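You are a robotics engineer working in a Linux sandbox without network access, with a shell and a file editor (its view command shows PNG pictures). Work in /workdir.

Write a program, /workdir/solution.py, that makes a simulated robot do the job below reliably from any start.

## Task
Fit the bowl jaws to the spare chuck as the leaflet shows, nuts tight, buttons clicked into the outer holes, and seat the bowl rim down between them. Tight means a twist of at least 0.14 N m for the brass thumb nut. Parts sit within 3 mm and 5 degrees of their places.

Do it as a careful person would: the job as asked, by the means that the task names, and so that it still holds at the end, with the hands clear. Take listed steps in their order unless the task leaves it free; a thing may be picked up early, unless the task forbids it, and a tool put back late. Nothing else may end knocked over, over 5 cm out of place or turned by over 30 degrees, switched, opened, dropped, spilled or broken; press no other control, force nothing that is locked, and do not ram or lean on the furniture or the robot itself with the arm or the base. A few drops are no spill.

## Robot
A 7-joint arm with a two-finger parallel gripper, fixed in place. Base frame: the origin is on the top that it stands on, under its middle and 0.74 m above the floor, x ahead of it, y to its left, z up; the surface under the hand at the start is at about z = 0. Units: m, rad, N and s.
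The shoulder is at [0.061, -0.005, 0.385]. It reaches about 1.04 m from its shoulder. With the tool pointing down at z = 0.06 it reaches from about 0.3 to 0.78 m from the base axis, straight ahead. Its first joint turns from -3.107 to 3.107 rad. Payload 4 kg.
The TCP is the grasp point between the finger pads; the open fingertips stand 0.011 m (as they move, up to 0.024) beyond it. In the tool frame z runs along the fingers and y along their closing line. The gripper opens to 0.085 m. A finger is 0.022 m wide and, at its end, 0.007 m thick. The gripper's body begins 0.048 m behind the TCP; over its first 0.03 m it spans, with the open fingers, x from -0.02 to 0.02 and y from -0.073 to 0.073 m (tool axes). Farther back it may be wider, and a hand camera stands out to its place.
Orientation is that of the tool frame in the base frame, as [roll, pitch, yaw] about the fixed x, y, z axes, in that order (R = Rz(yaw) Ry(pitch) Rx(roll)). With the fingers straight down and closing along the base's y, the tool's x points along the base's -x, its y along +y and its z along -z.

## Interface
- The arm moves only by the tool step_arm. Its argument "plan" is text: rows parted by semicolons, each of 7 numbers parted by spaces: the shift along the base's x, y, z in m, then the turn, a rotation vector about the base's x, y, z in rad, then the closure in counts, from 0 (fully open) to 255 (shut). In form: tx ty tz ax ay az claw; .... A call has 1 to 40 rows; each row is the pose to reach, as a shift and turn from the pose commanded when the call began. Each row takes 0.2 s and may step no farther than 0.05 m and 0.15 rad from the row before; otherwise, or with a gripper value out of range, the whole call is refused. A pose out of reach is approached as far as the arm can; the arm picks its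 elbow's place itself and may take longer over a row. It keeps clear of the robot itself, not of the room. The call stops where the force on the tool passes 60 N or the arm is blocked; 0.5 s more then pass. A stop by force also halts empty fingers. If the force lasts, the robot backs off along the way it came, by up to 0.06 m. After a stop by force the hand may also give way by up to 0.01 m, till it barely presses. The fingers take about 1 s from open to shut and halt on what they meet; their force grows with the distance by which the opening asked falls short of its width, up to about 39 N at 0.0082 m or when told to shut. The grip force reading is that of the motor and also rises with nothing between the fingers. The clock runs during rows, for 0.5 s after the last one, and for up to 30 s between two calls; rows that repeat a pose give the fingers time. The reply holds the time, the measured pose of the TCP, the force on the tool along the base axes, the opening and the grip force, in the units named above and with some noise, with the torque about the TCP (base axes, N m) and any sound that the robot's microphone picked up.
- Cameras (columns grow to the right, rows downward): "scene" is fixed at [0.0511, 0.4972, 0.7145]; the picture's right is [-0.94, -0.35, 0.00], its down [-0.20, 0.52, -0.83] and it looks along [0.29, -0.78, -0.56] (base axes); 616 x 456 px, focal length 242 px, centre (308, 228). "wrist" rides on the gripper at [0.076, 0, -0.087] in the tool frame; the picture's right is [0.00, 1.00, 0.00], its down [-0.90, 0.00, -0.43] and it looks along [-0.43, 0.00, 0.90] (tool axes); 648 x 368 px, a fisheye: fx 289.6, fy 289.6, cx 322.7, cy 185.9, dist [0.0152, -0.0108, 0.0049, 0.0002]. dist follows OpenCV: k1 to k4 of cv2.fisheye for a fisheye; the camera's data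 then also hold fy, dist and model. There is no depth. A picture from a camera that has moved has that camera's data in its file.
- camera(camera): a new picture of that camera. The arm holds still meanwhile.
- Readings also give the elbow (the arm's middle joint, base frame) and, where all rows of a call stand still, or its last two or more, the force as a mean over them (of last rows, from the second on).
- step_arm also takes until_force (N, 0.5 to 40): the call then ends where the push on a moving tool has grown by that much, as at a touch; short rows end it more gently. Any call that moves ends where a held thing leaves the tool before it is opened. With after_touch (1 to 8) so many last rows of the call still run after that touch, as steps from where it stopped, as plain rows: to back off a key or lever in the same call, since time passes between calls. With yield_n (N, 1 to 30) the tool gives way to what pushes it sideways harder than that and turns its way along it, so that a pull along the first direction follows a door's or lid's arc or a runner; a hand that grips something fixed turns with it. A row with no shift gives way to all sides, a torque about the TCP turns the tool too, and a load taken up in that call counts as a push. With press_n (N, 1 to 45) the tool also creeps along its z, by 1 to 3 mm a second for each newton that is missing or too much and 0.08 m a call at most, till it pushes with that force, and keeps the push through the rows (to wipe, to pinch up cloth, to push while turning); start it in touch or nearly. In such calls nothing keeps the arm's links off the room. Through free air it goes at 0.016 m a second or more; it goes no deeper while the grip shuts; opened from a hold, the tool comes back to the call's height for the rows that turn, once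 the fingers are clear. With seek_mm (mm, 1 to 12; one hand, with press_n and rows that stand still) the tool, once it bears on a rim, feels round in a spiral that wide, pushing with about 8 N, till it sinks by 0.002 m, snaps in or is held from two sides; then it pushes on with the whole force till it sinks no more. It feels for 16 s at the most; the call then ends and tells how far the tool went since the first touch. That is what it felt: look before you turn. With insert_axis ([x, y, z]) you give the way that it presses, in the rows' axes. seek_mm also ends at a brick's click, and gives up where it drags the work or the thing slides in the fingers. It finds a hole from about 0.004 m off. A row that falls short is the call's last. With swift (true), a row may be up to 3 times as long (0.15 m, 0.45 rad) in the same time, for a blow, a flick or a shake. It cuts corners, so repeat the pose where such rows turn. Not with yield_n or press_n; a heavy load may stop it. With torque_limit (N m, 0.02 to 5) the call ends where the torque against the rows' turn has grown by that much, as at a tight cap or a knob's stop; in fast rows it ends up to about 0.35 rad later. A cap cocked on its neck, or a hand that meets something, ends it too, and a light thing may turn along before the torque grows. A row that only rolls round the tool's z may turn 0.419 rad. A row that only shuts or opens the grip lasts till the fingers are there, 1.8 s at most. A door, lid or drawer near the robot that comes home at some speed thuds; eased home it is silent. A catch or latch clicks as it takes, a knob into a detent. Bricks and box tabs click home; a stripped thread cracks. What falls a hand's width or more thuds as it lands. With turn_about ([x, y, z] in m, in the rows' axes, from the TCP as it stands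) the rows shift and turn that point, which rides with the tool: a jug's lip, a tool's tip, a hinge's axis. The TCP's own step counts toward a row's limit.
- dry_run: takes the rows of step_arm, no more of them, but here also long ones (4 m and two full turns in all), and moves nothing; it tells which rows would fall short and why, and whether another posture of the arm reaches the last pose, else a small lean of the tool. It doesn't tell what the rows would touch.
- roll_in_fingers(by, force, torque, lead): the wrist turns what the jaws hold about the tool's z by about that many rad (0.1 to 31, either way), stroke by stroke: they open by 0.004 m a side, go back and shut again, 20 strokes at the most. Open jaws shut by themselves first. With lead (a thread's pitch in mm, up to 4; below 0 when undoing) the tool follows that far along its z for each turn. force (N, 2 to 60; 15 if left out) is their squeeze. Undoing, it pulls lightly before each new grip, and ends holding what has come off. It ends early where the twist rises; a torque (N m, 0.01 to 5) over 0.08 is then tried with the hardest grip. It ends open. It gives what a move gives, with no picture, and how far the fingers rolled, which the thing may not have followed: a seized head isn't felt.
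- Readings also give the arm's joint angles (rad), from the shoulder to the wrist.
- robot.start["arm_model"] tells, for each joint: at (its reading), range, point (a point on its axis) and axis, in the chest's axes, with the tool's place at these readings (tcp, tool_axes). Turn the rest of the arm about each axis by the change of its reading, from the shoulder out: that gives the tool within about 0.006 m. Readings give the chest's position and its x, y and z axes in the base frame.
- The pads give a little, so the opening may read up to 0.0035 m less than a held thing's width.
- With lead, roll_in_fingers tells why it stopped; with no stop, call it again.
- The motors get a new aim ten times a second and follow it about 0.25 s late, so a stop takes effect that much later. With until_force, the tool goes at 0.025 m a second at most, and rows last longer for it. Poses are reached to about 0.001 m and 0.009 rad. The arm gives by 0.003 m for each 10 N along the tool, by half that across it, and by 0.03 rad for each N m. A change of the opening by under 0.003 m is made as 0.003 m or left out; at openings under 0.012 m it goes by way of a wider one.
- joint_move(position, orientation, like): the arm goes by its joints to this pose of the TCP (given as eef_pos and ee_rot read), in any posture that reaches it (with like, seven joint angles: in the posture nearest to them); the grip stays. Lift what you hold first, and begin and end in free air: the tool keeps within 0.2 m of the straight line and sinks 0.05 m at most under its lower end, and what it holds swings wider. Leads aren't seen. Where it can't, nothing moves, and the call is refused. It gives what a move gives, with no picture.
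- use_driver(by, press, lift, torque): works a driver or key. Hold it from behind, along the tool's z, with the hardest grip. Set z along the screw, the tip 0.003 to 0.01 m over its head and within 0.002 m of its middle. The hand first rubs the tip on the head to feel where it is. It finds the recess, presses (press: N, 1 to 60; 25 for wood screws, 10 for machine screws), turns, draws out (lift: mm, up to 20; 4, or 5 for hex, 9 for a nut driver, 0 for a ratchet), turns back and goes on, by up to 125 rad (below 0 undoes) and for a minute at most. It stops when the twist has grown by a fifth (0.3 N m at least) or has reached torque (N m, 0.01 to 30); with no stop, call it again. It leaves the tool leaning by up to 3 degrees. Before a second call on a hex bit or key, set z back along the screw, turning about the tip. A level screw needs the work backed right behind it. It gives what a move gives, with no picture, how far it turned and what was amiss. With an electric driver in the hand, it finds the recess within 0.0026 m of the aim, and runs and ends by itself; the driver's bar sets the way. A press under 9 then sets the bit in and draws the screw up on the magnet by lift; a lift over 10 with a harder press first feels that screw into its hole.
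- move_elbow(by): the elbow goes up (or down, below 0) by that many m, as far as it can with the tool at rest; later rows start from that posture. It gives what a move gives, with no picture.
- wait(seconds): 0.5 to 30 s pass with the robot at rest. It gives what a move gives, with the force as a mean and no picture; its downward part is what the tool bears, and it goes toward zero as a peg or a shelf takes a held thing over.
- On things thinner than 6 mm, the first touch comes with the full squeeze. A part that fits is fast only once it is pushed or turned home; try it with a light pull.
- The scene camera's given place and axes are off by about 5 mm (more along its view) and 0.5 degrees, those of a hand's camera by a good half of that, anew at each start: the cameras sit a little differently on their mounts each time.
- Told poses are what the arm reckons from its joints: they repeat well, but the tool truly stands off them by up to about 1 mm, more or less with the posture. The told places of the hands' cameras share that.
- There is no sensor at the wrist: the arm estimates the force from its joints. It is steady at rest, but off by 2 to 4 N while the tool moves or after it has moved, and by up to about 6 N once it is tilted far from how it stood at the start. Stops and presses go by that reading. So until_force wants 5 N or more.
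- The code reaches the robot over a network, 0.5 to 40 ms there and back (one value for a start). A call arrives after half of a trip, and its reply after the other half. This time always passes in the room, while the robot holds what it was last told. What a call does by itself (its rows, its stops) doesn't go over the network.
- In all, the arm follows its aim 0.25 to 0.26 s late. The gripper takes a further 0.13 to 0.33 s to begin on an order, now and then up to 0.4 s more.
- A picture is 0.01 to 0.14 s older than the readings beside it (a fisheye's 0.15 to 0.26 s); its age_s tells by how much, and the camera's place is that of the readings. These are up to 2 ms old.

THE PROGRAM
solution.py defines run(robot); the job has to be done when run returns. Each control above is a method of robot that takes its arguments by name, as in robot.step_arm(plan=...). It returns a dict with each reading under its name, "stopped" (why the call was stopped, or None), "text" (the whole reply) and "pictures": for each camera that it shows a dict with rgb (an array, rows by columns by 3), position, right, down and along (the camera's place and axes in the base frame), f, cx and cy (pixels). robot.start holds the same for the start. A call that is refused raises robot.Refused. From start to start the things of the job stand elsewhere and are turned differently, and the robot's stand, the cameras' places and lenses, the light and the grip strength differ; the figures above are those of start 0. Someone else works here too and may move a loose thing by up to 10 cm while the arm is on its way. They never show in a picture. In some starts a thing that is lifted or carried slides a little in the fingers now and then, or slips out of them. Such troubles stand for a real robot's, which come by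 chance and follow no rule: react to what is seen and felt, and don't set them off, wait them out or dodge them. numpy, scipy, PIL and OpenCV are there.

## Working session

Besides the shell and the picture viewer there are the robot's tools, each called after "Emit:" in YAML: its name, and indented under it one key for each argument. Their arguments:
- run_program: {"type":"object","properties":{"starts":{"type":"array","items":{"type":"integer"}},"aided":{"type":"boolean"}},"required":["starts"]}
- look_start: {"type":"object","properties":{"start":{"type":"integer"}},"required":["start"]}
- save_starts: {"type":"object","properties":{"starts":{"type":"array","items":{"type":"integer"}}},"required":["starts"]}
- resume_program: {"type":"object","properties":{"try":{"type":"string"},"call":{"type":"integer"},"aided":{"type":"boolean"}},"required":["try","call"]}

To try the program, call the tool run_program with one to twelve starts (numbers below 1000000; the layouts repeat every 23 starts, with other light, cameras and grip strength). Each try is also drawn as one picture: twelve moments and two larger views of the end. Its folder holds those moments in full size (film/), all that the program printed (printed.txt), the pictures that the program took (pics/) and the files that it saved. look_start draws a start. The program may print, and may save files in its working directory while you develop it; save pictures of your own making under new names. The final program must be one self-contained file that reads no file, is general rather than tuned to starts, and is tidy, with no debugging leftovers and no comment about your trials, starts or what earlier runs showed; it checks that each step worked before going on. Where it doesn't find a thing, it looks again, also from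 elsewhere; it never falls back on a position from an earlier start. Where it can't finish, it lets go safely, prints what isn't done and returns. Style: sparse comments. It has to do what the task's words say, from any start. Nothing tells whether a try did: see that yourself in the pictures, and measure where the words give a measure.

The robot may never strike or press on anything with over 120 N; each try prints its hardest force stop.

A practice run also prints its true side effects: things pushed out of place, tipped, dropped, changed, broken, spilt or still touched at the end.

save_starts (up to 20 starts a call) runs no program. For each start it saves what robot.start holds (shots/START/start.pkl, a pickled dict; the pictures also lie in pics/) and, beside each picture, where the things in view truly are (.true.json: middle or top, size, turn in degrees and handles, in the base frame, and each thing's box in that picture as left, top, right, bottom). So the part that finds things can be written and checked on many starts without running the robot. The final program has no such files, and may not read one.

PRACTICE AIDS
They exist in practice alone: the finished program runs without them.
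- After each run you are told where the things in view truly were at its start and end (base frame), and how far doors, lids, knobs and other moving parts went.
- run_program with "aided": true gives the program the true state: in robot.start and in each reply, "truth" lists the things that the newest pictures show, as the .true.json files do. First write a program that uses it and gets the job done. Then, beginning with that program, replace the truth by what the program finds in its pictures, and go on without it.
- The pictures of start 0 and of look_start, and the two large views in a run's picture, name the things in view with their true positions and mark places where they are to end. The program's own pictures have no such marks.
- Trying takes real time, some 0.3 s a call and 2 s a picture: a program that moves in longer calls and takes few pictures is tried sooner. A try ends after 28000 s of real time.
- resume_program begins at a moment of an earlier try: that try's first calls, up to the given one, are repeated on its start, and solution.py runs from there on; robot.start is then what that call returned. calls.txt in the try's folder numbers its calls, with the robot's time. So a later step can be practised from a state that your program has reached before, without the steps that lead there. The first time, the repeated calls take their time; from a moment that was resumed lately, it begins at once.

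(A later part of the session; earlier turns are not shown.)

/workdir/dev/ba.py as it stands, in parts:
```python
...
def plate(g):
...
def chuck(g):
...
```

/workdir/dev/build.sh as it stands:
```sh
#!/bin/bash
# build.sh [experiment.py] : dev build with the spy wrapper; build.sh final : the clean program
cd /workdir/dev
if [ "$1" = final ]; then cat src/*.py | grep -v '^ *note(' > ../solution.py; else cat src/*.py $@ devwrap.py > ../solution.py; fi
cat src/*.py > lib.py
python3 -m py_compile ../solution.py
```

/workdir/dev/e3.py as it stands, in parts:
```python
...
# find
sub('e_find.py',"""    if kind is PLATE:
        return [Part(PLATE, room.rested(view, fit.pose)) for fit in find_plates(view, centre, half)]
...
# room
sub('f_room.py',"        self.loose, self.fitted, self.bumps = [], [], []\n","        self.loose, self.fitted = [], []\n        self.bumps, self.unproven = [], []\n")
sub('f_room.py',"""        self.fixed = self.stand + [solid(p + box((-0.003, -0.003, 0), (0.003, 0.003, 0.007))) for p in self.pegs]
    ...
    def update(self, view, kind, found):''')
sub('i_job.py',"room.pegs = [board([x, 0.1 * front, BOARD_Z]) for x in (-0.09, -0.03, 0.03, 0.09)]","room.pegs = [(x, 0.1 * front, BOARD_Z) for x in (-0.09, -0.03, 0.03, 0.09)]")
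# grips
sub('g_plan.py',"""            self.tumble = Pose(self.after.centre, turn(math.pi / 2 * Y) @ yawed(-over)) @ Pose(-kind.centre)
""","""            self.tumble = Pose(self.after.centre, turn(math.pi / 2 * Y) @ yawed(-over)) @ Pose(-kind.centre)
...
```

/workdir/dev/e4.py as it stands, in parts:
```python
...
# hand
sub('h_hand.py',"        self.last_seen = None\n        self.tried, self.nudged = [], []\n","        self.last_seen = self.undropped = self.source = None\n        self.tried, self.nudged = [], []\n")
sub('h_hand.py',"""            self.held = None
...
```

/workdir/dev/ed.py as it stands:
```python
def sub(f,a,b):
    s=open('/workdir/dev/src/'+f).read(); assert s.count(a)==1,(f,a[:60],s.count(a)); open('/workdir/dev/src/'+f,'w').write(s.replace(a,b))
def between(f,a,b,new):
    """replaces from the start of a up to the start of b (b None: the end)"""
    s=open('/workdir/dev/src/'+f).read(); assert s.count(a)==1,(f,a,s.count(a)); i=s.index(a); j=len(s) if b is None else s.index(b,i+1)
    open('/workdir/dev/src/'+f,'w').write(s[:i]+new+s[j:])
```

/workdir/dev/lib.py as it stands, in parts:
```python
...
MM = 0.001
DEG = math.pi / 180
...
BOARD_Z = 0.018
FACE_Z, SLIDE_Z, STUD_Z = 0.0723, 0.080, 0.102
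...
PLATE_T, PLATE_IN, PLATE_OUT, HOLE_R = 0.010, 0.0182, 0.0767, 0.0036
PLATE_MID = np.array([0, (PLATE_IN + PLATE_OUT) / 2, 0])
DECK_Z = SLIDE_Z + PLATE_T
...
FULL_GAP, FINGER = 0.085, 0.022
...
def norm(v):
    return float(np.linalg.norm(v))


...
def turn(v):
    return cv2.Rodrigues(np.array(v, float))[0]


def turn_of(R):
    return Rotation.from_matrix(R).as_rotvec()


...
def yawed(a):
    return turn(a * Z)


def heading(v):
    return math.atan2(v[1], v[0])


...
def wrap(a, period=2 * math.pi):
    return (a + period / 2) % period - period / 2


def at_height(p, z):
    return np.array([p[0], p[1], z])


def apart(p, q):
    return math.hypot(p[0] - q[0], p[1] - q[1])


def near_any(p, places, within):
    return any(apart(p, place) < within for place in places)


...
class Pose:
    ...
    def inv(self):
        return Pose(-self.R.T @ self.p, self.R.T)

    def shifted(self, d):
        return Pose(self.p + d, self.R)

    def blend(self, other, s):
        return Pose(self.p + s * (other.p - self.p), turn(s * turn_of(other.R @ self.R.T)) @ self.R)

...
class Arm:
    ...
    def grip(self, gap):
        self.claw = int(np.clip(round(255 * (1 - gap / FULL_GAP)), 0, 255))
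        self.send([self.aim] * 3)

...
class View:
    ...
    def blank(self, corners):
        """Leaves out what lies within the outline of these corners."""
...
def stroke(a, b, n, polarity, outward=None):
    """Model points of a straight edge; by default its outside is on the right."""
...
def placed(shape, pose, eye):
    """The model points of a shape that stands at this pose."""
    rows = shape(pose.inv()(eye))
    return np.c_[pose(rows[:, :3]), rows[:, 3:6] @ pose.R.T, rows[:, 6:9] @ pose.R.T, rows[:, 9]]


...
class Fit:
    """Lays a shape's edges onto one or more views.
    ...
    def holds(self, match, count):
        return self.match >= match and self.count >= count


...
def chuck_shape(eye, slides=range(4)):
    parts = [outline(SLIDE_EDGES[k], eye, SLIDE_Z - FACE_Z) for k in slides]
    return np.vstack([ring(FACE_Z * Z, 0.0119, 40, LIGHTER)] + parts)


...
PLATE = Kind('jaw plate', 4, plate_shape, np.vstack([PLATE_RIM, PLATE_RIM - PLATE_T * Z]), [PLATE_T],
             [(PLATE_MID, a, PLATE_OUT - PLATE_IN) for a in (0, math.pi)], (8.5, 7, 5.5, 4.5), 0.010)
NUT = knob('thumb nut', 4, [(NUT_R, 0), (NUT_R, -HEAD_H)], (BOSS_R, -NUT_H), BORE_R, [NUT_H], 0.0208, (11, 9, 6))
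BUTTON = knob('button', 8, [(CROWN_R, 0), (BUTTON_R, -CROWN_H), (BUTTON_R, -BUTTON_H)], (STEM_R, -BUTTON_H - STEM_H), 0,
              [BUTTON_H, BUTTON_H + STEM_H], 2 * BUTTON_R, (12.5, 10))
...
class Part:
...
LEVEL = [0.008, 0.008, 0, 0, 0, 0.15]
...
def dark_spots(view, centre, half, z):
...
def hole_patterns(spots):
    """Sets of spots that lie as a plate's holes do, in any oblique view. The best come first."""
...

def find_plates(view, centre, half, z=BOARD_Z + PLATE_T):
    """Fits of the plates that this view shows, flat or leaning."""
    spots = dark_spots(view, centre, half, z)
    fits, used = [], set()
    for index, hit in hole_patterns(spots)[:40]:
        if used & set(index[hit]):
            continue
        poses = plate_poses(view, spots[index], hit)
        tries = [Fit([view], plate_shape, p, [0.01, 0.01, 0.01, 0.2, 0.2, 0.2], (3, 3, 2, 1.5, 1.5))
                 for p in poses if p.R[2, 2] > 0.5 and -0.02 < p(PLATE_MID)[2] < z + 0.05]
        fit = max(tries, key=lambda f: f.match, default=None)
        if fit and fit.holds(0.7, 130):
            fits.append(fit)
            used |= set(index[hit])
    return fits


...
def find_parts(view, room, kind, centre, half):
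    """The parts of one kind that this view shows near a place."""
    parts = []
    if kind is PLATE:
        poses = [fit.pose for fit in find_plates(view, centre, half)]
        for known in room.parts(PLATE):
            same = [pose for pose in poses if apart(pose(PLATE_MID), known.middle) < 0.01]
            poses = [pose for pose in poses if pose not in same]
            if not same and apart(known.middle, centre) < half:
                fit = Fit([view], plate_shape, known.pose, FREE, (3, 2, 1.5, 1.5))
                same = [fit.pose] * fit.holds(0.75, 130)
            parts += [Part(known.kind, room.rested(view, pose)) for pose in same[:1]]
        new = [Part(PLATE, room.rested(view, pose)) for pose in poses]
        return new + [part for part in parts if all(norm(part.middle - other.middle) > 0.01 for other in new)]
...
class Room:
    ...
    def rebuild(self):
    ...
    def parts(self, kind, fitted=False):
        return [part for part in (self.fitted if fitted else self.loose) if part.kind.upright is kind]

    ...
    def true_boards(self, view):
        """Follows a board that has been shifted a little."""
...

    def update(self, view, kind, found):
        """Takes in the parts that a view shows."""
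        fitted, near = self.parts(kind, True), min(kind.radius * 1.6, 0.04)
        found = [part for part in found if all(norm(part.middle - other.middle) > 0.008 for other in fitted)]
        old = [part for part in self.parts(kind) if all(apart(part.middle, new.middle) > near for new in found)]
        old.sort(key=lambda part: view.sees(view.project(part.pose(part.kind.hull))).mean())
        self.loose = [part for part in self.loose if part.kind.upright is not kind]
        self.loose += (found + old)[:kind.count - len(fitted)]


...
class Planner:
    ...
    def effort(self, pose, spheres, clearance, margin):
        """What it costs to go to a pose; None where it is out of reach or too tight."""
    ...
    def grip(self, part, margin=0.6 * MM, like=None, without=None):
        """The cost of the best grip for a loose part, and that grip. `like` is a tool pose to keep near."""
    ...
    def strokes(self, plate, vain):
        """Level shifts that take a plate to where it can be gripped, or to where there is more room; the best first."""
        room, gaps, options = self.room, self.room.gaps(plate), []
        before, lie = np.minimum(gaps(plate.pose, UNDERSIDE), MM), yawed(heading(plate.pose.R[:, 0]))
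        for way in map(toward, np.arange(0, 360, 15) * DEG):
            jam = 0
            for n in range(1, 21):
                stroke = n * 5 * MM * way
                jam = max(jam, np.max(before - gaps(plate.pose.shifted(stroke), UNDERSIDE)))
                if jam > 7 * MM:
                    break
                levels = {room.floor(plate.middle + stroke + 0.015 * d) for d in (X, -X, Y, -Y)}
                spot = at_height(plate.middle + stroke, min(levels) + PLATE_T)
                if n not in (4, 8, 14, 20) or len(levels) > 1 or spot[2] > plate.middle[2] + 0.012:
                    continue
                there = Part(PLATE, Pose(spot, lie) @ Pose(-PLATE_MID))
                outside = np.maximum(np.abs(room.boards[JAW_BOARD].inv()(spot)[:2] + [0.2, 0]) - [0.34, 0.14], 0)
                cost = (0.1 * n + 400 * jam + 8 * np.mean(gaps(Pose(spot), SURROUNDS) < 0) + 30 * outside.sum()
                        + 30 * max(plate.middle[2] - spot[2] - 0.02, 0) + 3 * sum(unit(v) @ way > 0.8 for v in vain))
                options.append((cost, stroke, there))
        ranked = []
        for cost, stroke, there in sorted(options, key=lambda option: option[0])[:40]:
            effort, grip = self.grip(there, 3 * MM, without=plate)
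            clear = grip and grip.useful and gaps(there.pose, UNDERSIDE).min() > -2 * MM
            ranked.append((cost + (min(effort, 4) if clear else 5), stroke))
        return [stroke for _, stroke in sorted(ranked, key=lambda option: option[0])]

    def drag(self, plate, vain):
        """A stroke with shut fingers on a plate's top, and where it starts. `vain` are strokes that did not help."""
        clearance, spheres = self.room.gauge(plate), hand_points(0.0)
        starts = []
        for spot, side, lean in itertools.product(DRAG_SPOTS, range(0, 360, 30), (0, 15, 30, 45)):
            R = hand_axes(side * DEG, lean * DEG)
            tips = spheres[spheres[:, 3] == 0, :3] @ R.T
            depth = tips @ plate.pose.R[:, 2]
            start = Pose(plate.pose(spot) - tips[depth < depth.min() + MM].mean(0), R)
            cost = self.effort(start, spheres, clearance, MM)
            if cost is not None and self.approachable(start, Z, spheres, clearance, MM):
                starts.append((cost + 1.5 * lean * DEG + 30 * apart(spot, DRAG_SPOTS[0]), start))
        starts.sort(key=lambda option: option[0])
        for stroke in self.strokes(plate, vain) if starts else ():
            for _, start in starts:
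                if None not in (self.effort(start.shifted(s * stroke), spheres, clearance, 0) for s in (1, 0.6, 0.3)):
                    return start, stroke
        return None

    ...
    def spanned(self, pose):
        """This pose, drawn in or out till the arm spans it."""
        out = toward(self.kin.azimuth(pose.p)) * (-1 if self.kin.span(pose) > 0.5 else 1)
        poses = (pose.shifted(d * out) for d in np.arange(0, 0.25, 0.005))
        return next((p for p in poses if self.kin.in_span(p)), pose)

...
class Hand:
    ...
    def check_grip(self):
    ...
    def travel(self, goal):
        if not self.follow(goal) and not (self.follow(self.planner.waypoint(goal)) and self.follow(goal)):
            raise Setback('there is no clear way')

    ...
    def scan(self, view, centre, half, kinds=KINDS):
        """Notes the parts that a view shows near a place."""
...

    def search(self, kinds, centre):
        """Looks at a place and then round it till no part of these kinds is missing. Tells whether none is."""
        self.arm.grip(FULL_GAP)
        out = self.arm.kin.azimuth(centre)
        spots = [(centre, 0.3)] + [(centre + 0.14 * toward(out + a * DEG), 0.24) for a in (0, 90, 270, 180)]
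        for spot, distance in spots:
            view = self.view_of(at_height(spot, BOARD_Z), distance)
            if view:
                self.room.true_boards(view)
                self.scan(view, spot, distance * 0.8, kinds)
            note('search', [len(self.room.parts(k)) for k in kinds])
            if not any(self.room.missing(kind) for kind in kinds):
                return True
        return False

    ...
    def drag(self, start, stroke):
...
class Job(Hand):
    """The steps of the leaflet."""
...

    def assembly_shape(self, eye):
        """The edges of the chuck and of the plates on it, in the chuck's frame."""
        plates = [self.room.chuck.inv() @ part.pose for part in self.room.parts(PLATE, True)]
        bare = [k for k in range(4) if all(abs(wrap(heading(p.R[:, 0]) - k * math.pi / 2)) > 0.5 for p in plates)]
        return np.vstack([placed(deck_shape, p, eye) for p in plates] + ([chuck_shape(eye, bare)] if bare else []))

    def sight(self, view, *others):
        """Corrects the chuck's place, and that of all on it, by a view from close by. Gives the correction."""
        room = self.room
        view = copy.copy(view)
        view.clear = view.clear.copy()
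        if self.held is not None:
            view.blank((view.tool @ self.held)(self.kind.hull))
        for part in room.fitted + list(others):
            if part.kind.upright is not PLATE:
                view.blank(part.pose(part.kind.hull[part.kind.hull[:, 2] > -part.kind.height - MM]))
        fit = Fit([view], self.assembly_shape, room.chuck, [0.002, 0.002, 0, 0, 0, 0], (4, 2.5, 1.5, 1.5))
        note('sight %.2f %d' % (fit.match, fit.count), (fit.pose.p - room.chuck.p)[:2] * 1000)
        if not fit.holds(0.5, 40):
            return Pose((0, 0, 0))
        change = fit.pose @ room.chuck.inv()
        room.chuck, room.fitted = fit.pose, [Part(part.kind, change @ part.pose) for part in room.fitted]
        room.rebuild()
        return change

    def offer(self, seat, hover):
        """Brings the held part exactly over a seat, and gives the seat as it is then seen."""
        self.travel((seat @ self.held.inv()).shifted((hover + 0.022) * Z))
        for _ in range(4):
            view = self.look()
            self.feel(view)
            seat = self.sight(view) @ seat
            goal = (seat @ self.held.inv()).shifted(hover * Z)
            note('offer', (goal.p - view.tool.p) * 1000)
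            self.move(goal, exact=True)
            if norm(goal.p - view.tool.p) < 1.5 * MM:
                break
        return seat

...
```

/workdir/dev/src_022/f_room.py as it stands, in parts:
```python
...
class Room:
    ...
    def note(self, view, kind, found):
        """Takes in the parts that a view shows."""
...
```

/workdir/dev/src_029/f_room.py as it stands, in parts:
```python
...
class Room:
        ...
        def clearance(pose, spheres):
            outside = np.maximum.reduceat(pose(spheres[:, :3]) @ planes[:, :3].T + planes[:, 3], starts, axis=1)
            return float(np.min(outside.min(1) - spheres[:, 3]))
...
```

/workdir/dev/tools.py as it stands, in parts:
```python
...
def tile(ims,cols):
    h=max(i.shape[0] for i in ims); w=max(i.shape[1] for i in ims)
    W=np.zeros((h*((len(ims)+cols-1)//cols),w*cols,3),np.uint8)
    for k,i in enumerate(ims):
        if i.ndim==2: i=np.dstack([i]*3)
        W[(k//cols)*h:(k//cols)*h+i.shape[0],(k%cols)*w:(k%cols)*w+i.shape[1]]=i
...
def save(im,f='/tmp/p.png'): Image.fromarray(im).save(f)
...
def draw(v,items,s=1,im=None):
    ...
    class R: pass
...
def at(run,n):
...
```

```bash
cd /workdir/dev; python3 - <<'E'
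from ed import *
# plates on the chuck
sub('e_find.py','''def find_plates(view, centre, half, z=BOARD_Z + PLATE_T):
    """Fits of the plates that this view shows, flat or leaning."""
    spots = dark_spots(view, centre, half, z)
    fits, used = [], set()
    for index, hit in hole_patterns(spots)[:40]:''','''def find_plates(view, centre, half, z):
    """The poses of the plates that this view shows at about this height, flat or leaning."""
    spots = dark_spots(view, centre, half, z)
    found, used = [], set()
    for index, hit in hole_patterns(spots)[:40]:''')
sub('e_find.py',"if p.R[2, 2] > 0.5 and -0.02 < p(PLATE_MID)[2] < z + 0.05]","if p.R[2, 2] > 0.5 and abs(p(PLATE_MID)[2] - z) < 0.05]")
sub('e_find.py','''            fits.append(fit)
            used |= set(index[hit])
    return fits
''','''            found.append(fit.pose)
            used |= set(index[hit])
    return found


def on_deck(plate, fitted):
    """Tells whether a plate is seen level with fitted ones that it overlaps: their holes have been taken for its."""
    middle = plate(PLATE_MID)
    return plate.tilt < 6 * DEG and abs(middle[2] - DECK_Z) < 5 * MM and near_any(middle, fitted, 0.05)
''')
sub('e_find.py','''        poses = [fit.pose for fit in find_plates(view, centre, half)]
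''','''        poses = find_plates(view, centre, half, BOARD_Z + PLATE_T)
        if apart(centre, room.chuck.p) < half:
            fitted = [part.middle for part in room.parts(PLATE, True)]
            poses += [pose for pose in find_plates(view, room.chuck.p, 0.12, STUD_Z) if not on_deck(pose, fitted)
                      and all(norm(pose(PLATE_MID) - other(PLATE_MID)) > 0.01 for other in poses)]
''')
# the chuck
between('i_job.py','    def assembly_shape(self, eye):','    def sight(','')
between('i_job.py','''        fit = Fit([view], self.assembly_shape''','    def offer(','''        return room.true_chuck(view)

''')
sub('f_room.py','''    def update(self, view, kind, found):''','''    def assembly_shape(self, eye, plate=deck_shape):
        """The edges of the chuck and of the plates on it, in the chuck's frame."""
        plates = [self.chuck.inv() @ part.pose for part in self.parts(PLATE, True)]
        bare = [k for k in range(4) if all(abs(wrap(heading(p.R[:, 0]) - k * math.pi / 2)) > 0.5 for p in plates)]
        return np.vstack([placed(plate, p, eye) for p in plates] + ([chuck_shape(eye, bare)] if bare else []))

    def knocked(self, view, far):
        """The best fit for a chuck that has been knocked round or aside."""
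        shape, guesses = functools.partial(self.assembly_shape, plate=plate_shape), [self.chuck]
        if far:
            guesses += [Pose(self.chuck.p + [x, y, 0], yawed(a * DEG) @ self.chuck.R) for a in range(-44, 45, 8)
                        for x, y in itertools.product((-0.012, 0, 0.012), repeat=2)]
        return max((Fit([view], shape, guess, LEVEL, (12, 8, 5, 3, 2, 1.5)) for guess in guesses),
                   key=lambda fit: fit.match * (fit.count > 100))

    def true_chuck(self, view):
        """Corrects the chuck's place, and that of all on it. Gives the correction."""
        fit = Fit([view], self.assembly_shape, self.chuck, [0.002, 0.002, 0, 0, 0, 0], (4, 2.5, 1.5, 1.5))
        note('sight %.2f %d' % (fit.match, fit.count), (fit.pose.p - self.chuck.p)[:2] * 1000)
        if fit.count > 100 and fit.match < 0.6:
            moved = self.knocked(view, fit.match < 0.4)
            note('knocked %.2f %d' % (moved.match, moved.count), (moved.pose.p - self.chuck.p)[:2] * 1000, turn_of(moved.pose.R @ self.chuck.R.T)[2] / DEG)
            if moved.holds(fit.match + 0.2, 100):
                fit = moved
        if not fit.holds(0.5, 40):
            return Pose((0, 0, 0))
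        change = fit.pose @ self.chuck.inv()
        self.chuck, self.fitted = fit.pose, [Part(part.kind, change @ part.pose) for part in self.fitted]
        self.rebuild()
        return change

    def update(self, view, kind, found):''')
between('i_job.py','    def sight(','    def offer(','')
sub('h_hand.py','''    def search(self, kinds, centre):''','''    def sight(self, view, *others):
        """Trues the chuck by what a view shows of it beside the parts that hide it. Gives the correction."""
        view = copy.copy(view)
        view.clear = view.clear.copy()
        if self.held is not None:
            view.blank((view.tool @ self.held)(self.kind.hull))
        for part in self.room.fitted + list(others):
            if part.kind.upright is not PLATE:
                view.blank(part.pose(part.kind.hull[part.kind.hull[:, 2] > -part.kind.height - MM]))
        return self.room.true_chuck(view)

    def search(self, kinds, centre):''')
sub('h_hand.py','''                self.room.true_boards(view)
''','''                self.room.true_boards(view)
                if apart(spot, self.room.chuck.p) < 0.15:
                    self.sight(view)
''')
# the drag
sub('g_plan.py','''        """Level shifts that take a plate to where it can be gripped, or to where there is more room; the best first."""''',
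 '''        """Shifts that take a plate to where it can be gripped, or to where there is more room; the best first."""''')
sub('g_plan.py',"options.append((cost, stroke, there))","options.append((cost, spot - plate.middle, there))")
sub('g_plan.py','''                if None not in (self.effort(start.shifted(s * stroke), spheres, clearance, 0) for s in (1, 0.6, 0.3)):
                    return start, stroke
''','''                level, sunk = at_height(stroke, 0), min(stroke[2], 0) * Z
                way = (start.shifted(s * level + t * sunk) for s in np.linspace(1, 0, 16) for t in (0, s))
                if (all(clearance(pose, spheres) > 0 for pose in way)
                        and self.effort(start.shifted(level + sunk), spheres, clearance, 0) is not None):
                    return start, level
''')
E
./build.sh; cat > t28.py <<'E'
from tools import *
from lib import *
import time
ims=[]
for run,n in (('033_start604',91),('033_start612',157),('033_start618',266),('033_start606',175),('033_start606',217),('033_start606',165)):
    v,j=at(run,n); t=time.time()
    j.sight(v); c=j.room.chuck
    if j.held is None:
        j.scan(v,c.p,0.2,[PLATE]); ps=j.room.parts(PLATE); print(run,n,[(p.middle.round(3),round(p.pose.tilt/DEG)) for p in ps],time.time()-t)
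        p=min(ps,key=lambda p:apart(p.middle,c.p)); cost,g=j.planner.grip(p); print('  grip',cost,g and g.square)
        if g is None: d=j.planner.drag(p,[]); print('  drag',d and (d[0].p,d[0].R[:,0],d[1]))
    ims.append(draw(v,[(j.room.assembly_shape,c)]+[(plate_shape,p.pose) for p in j.room.parts(PLATE)]))
save(tile(ims,2))
E
python3 t28.py; python3 t22.py | grep -v board
```

```text
sight 0.66 386 [ 0.379 -0.096]
033_start604 91 [(array([ 0.259, -0.373,  0.106]), 9), (array([ 0.329, -0.683,  0.028]), 0), (array([ 0.22 , -0.721,  0.028]), 0)] 0.3378918170928955
  grip 0.05175381109248359 True
sight 0.76 478 [-0.059  0.505]
033_start612 157 [(array([ 0.51 , -0.133,  0.097]), 11)] 0.18001270294189453
  grip 0.08728712615148904 True
sight 0.76 502 [-0.079  0.806]
033_start618 266 [(array([ 0.479, -0.087,  0.11 ]), 13)] 0.18700766563415527
  grip 0.06459844908370632 True
sight 0.11 426 [-1.35  -0.174]
knocked 0.70 585 [13.382 -4.329] 22.76754578632499
033_start606 175 [(array([ 0.551, -0.249,  0.022]), 24)] 4.913908243179321
  grip inf None
  drag (array([ 0.5434, -0.2452,  0.0478]), array([ 0.866, -0.5  ,  0.   ]), array([0.0495, 0.0495, 0.    ]))
sight 0.10 287 [-1.087  0.777]
knocked 0.68 377 [13.375 -3.893] 22.869808170224744
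sight 0.88 121 [-0.356  0.226]
033_start606 165 [(array([ 0.519, -0.263,  0.02 ]), 19)] 0.6002707481384277
  grip inf None
  drag (array([ 0.5298, -0.2644,  0.0507]), array([ 0.866, -0.5  ,  0.   ]), array([0.05  , 0.0866, 0.    ]))
029_start172 155 [ 0.5967 -0.1195  0.0201] tilt 21 grip inf (array([0.002, 0.042, 0.004]), array([ 0.,  0., -1.]), array([50., 87.,  0.])) 2.9s
029_start172 177 [ 0.5962 -0.1074  0.01  ] tilt 0 grip inf (array([0.   , 0.032, 0.   ]), array([ 0.,  0., -1.]), array([50., 87.,  0.])) 2.9s
029_start172 271 [ 0.6059 -0.1092  0.01  ] tilt 0 grip inf (array([-0.   ,  0.052,  0.   ]), array([ 0.,  0., -1.]), array([50., 87.,  0.])) 2.5s
029_start173 56 [ 0.5478 -0.1555  0.0262] tilt 4 grip inf (array([0.002, 0.049, 0.   ]), array([ 0.,  0., -1.]), array([-97., -26.,   0.])) 2.6s
029_start173 174 [ 0.5342 -0.1472  0.0202] tilt 21 grip inf (array([0.002, 0.06 , 0.001]), array([ 0.  ,  0.26, -0.97]), array([-97., -26.,   0.])) 1.1s
029_start173 283 [ 0.5378 -0.1437  0.0217] tilt 24 grip inf (array([0.001, 0.062, 0.002]), array([ 0.  ,  0.26, -0.97]), array([-97., -26.,   0.])) 1.1s
029_start174 177 [ 0.5979 -0.0321  0.01  ] tilt 0 grip inf (array([0.   , 0.052, 0.   ]), array([ 0.,  0., -1.]), array([-10.,  39.,   0.])) 2.2s
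027_start149 542 [ 0.6116 -0.393   0.01  ] tilt 0 grip inf (array([0.   , 0.052, 0.   ]), array([ 0.,  0., -1.]), array([  0., -40.,   0.])) 1.8s
```

```bash
cd /workdir/dev; cat > ex19.py <<'E'


_offer = Job.offer
_S = dict(rng=None)


def _offer2(self, seat, hover):
    if _S['rng'] is None:
        rng = _S['rng'] = np.random.default_rng(int(abs(self.room.chuck.p[0]) * 1e6))
        _S['todo'] = {(PLATE, int(rng.integers(0, 2))), (PLATE, int(rng.integers(2, 4))), (NUT, int(rng.integers(0, 4))), (BUTTON, int(rng.integers(0, 8)))}
    rng = _S['rng']
    key = (self.kind, len(self.room.parts(self.kind, True)))
    if key in _S['todo']:
        _S['todo'].remove(key)
        goal = (seat @ self.held.inv()).shifted((hover + 0.022) * Z)
        d = norm((goal.p - self.arm.pose.p)[:2])
        p = self.arm.pose.blend(goal, float(np.clip(1 - rng.uniform(0.0, 0.08) / d, 0, 1)))
        p = Pose(at_height(p.p, 0.15), p.R @ turn(rng.uniform(-0.3, 0.3) * Y))
        self.travel(self.planner.spanned(p))
        note('DROP', self.arm.pose.p)
        self.arm.grip(FULL_GAP)
        self.arm.gap = 0
        self.check_grip()
    return _offer(self, seat, hover)


Job.offer = _offer2
_persist = Job.persist
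Job.persist = lambda self, n, step: _persist(self, min(n, 10), step)
E
./build.sh ex19.py
```

```text
(no output)
```

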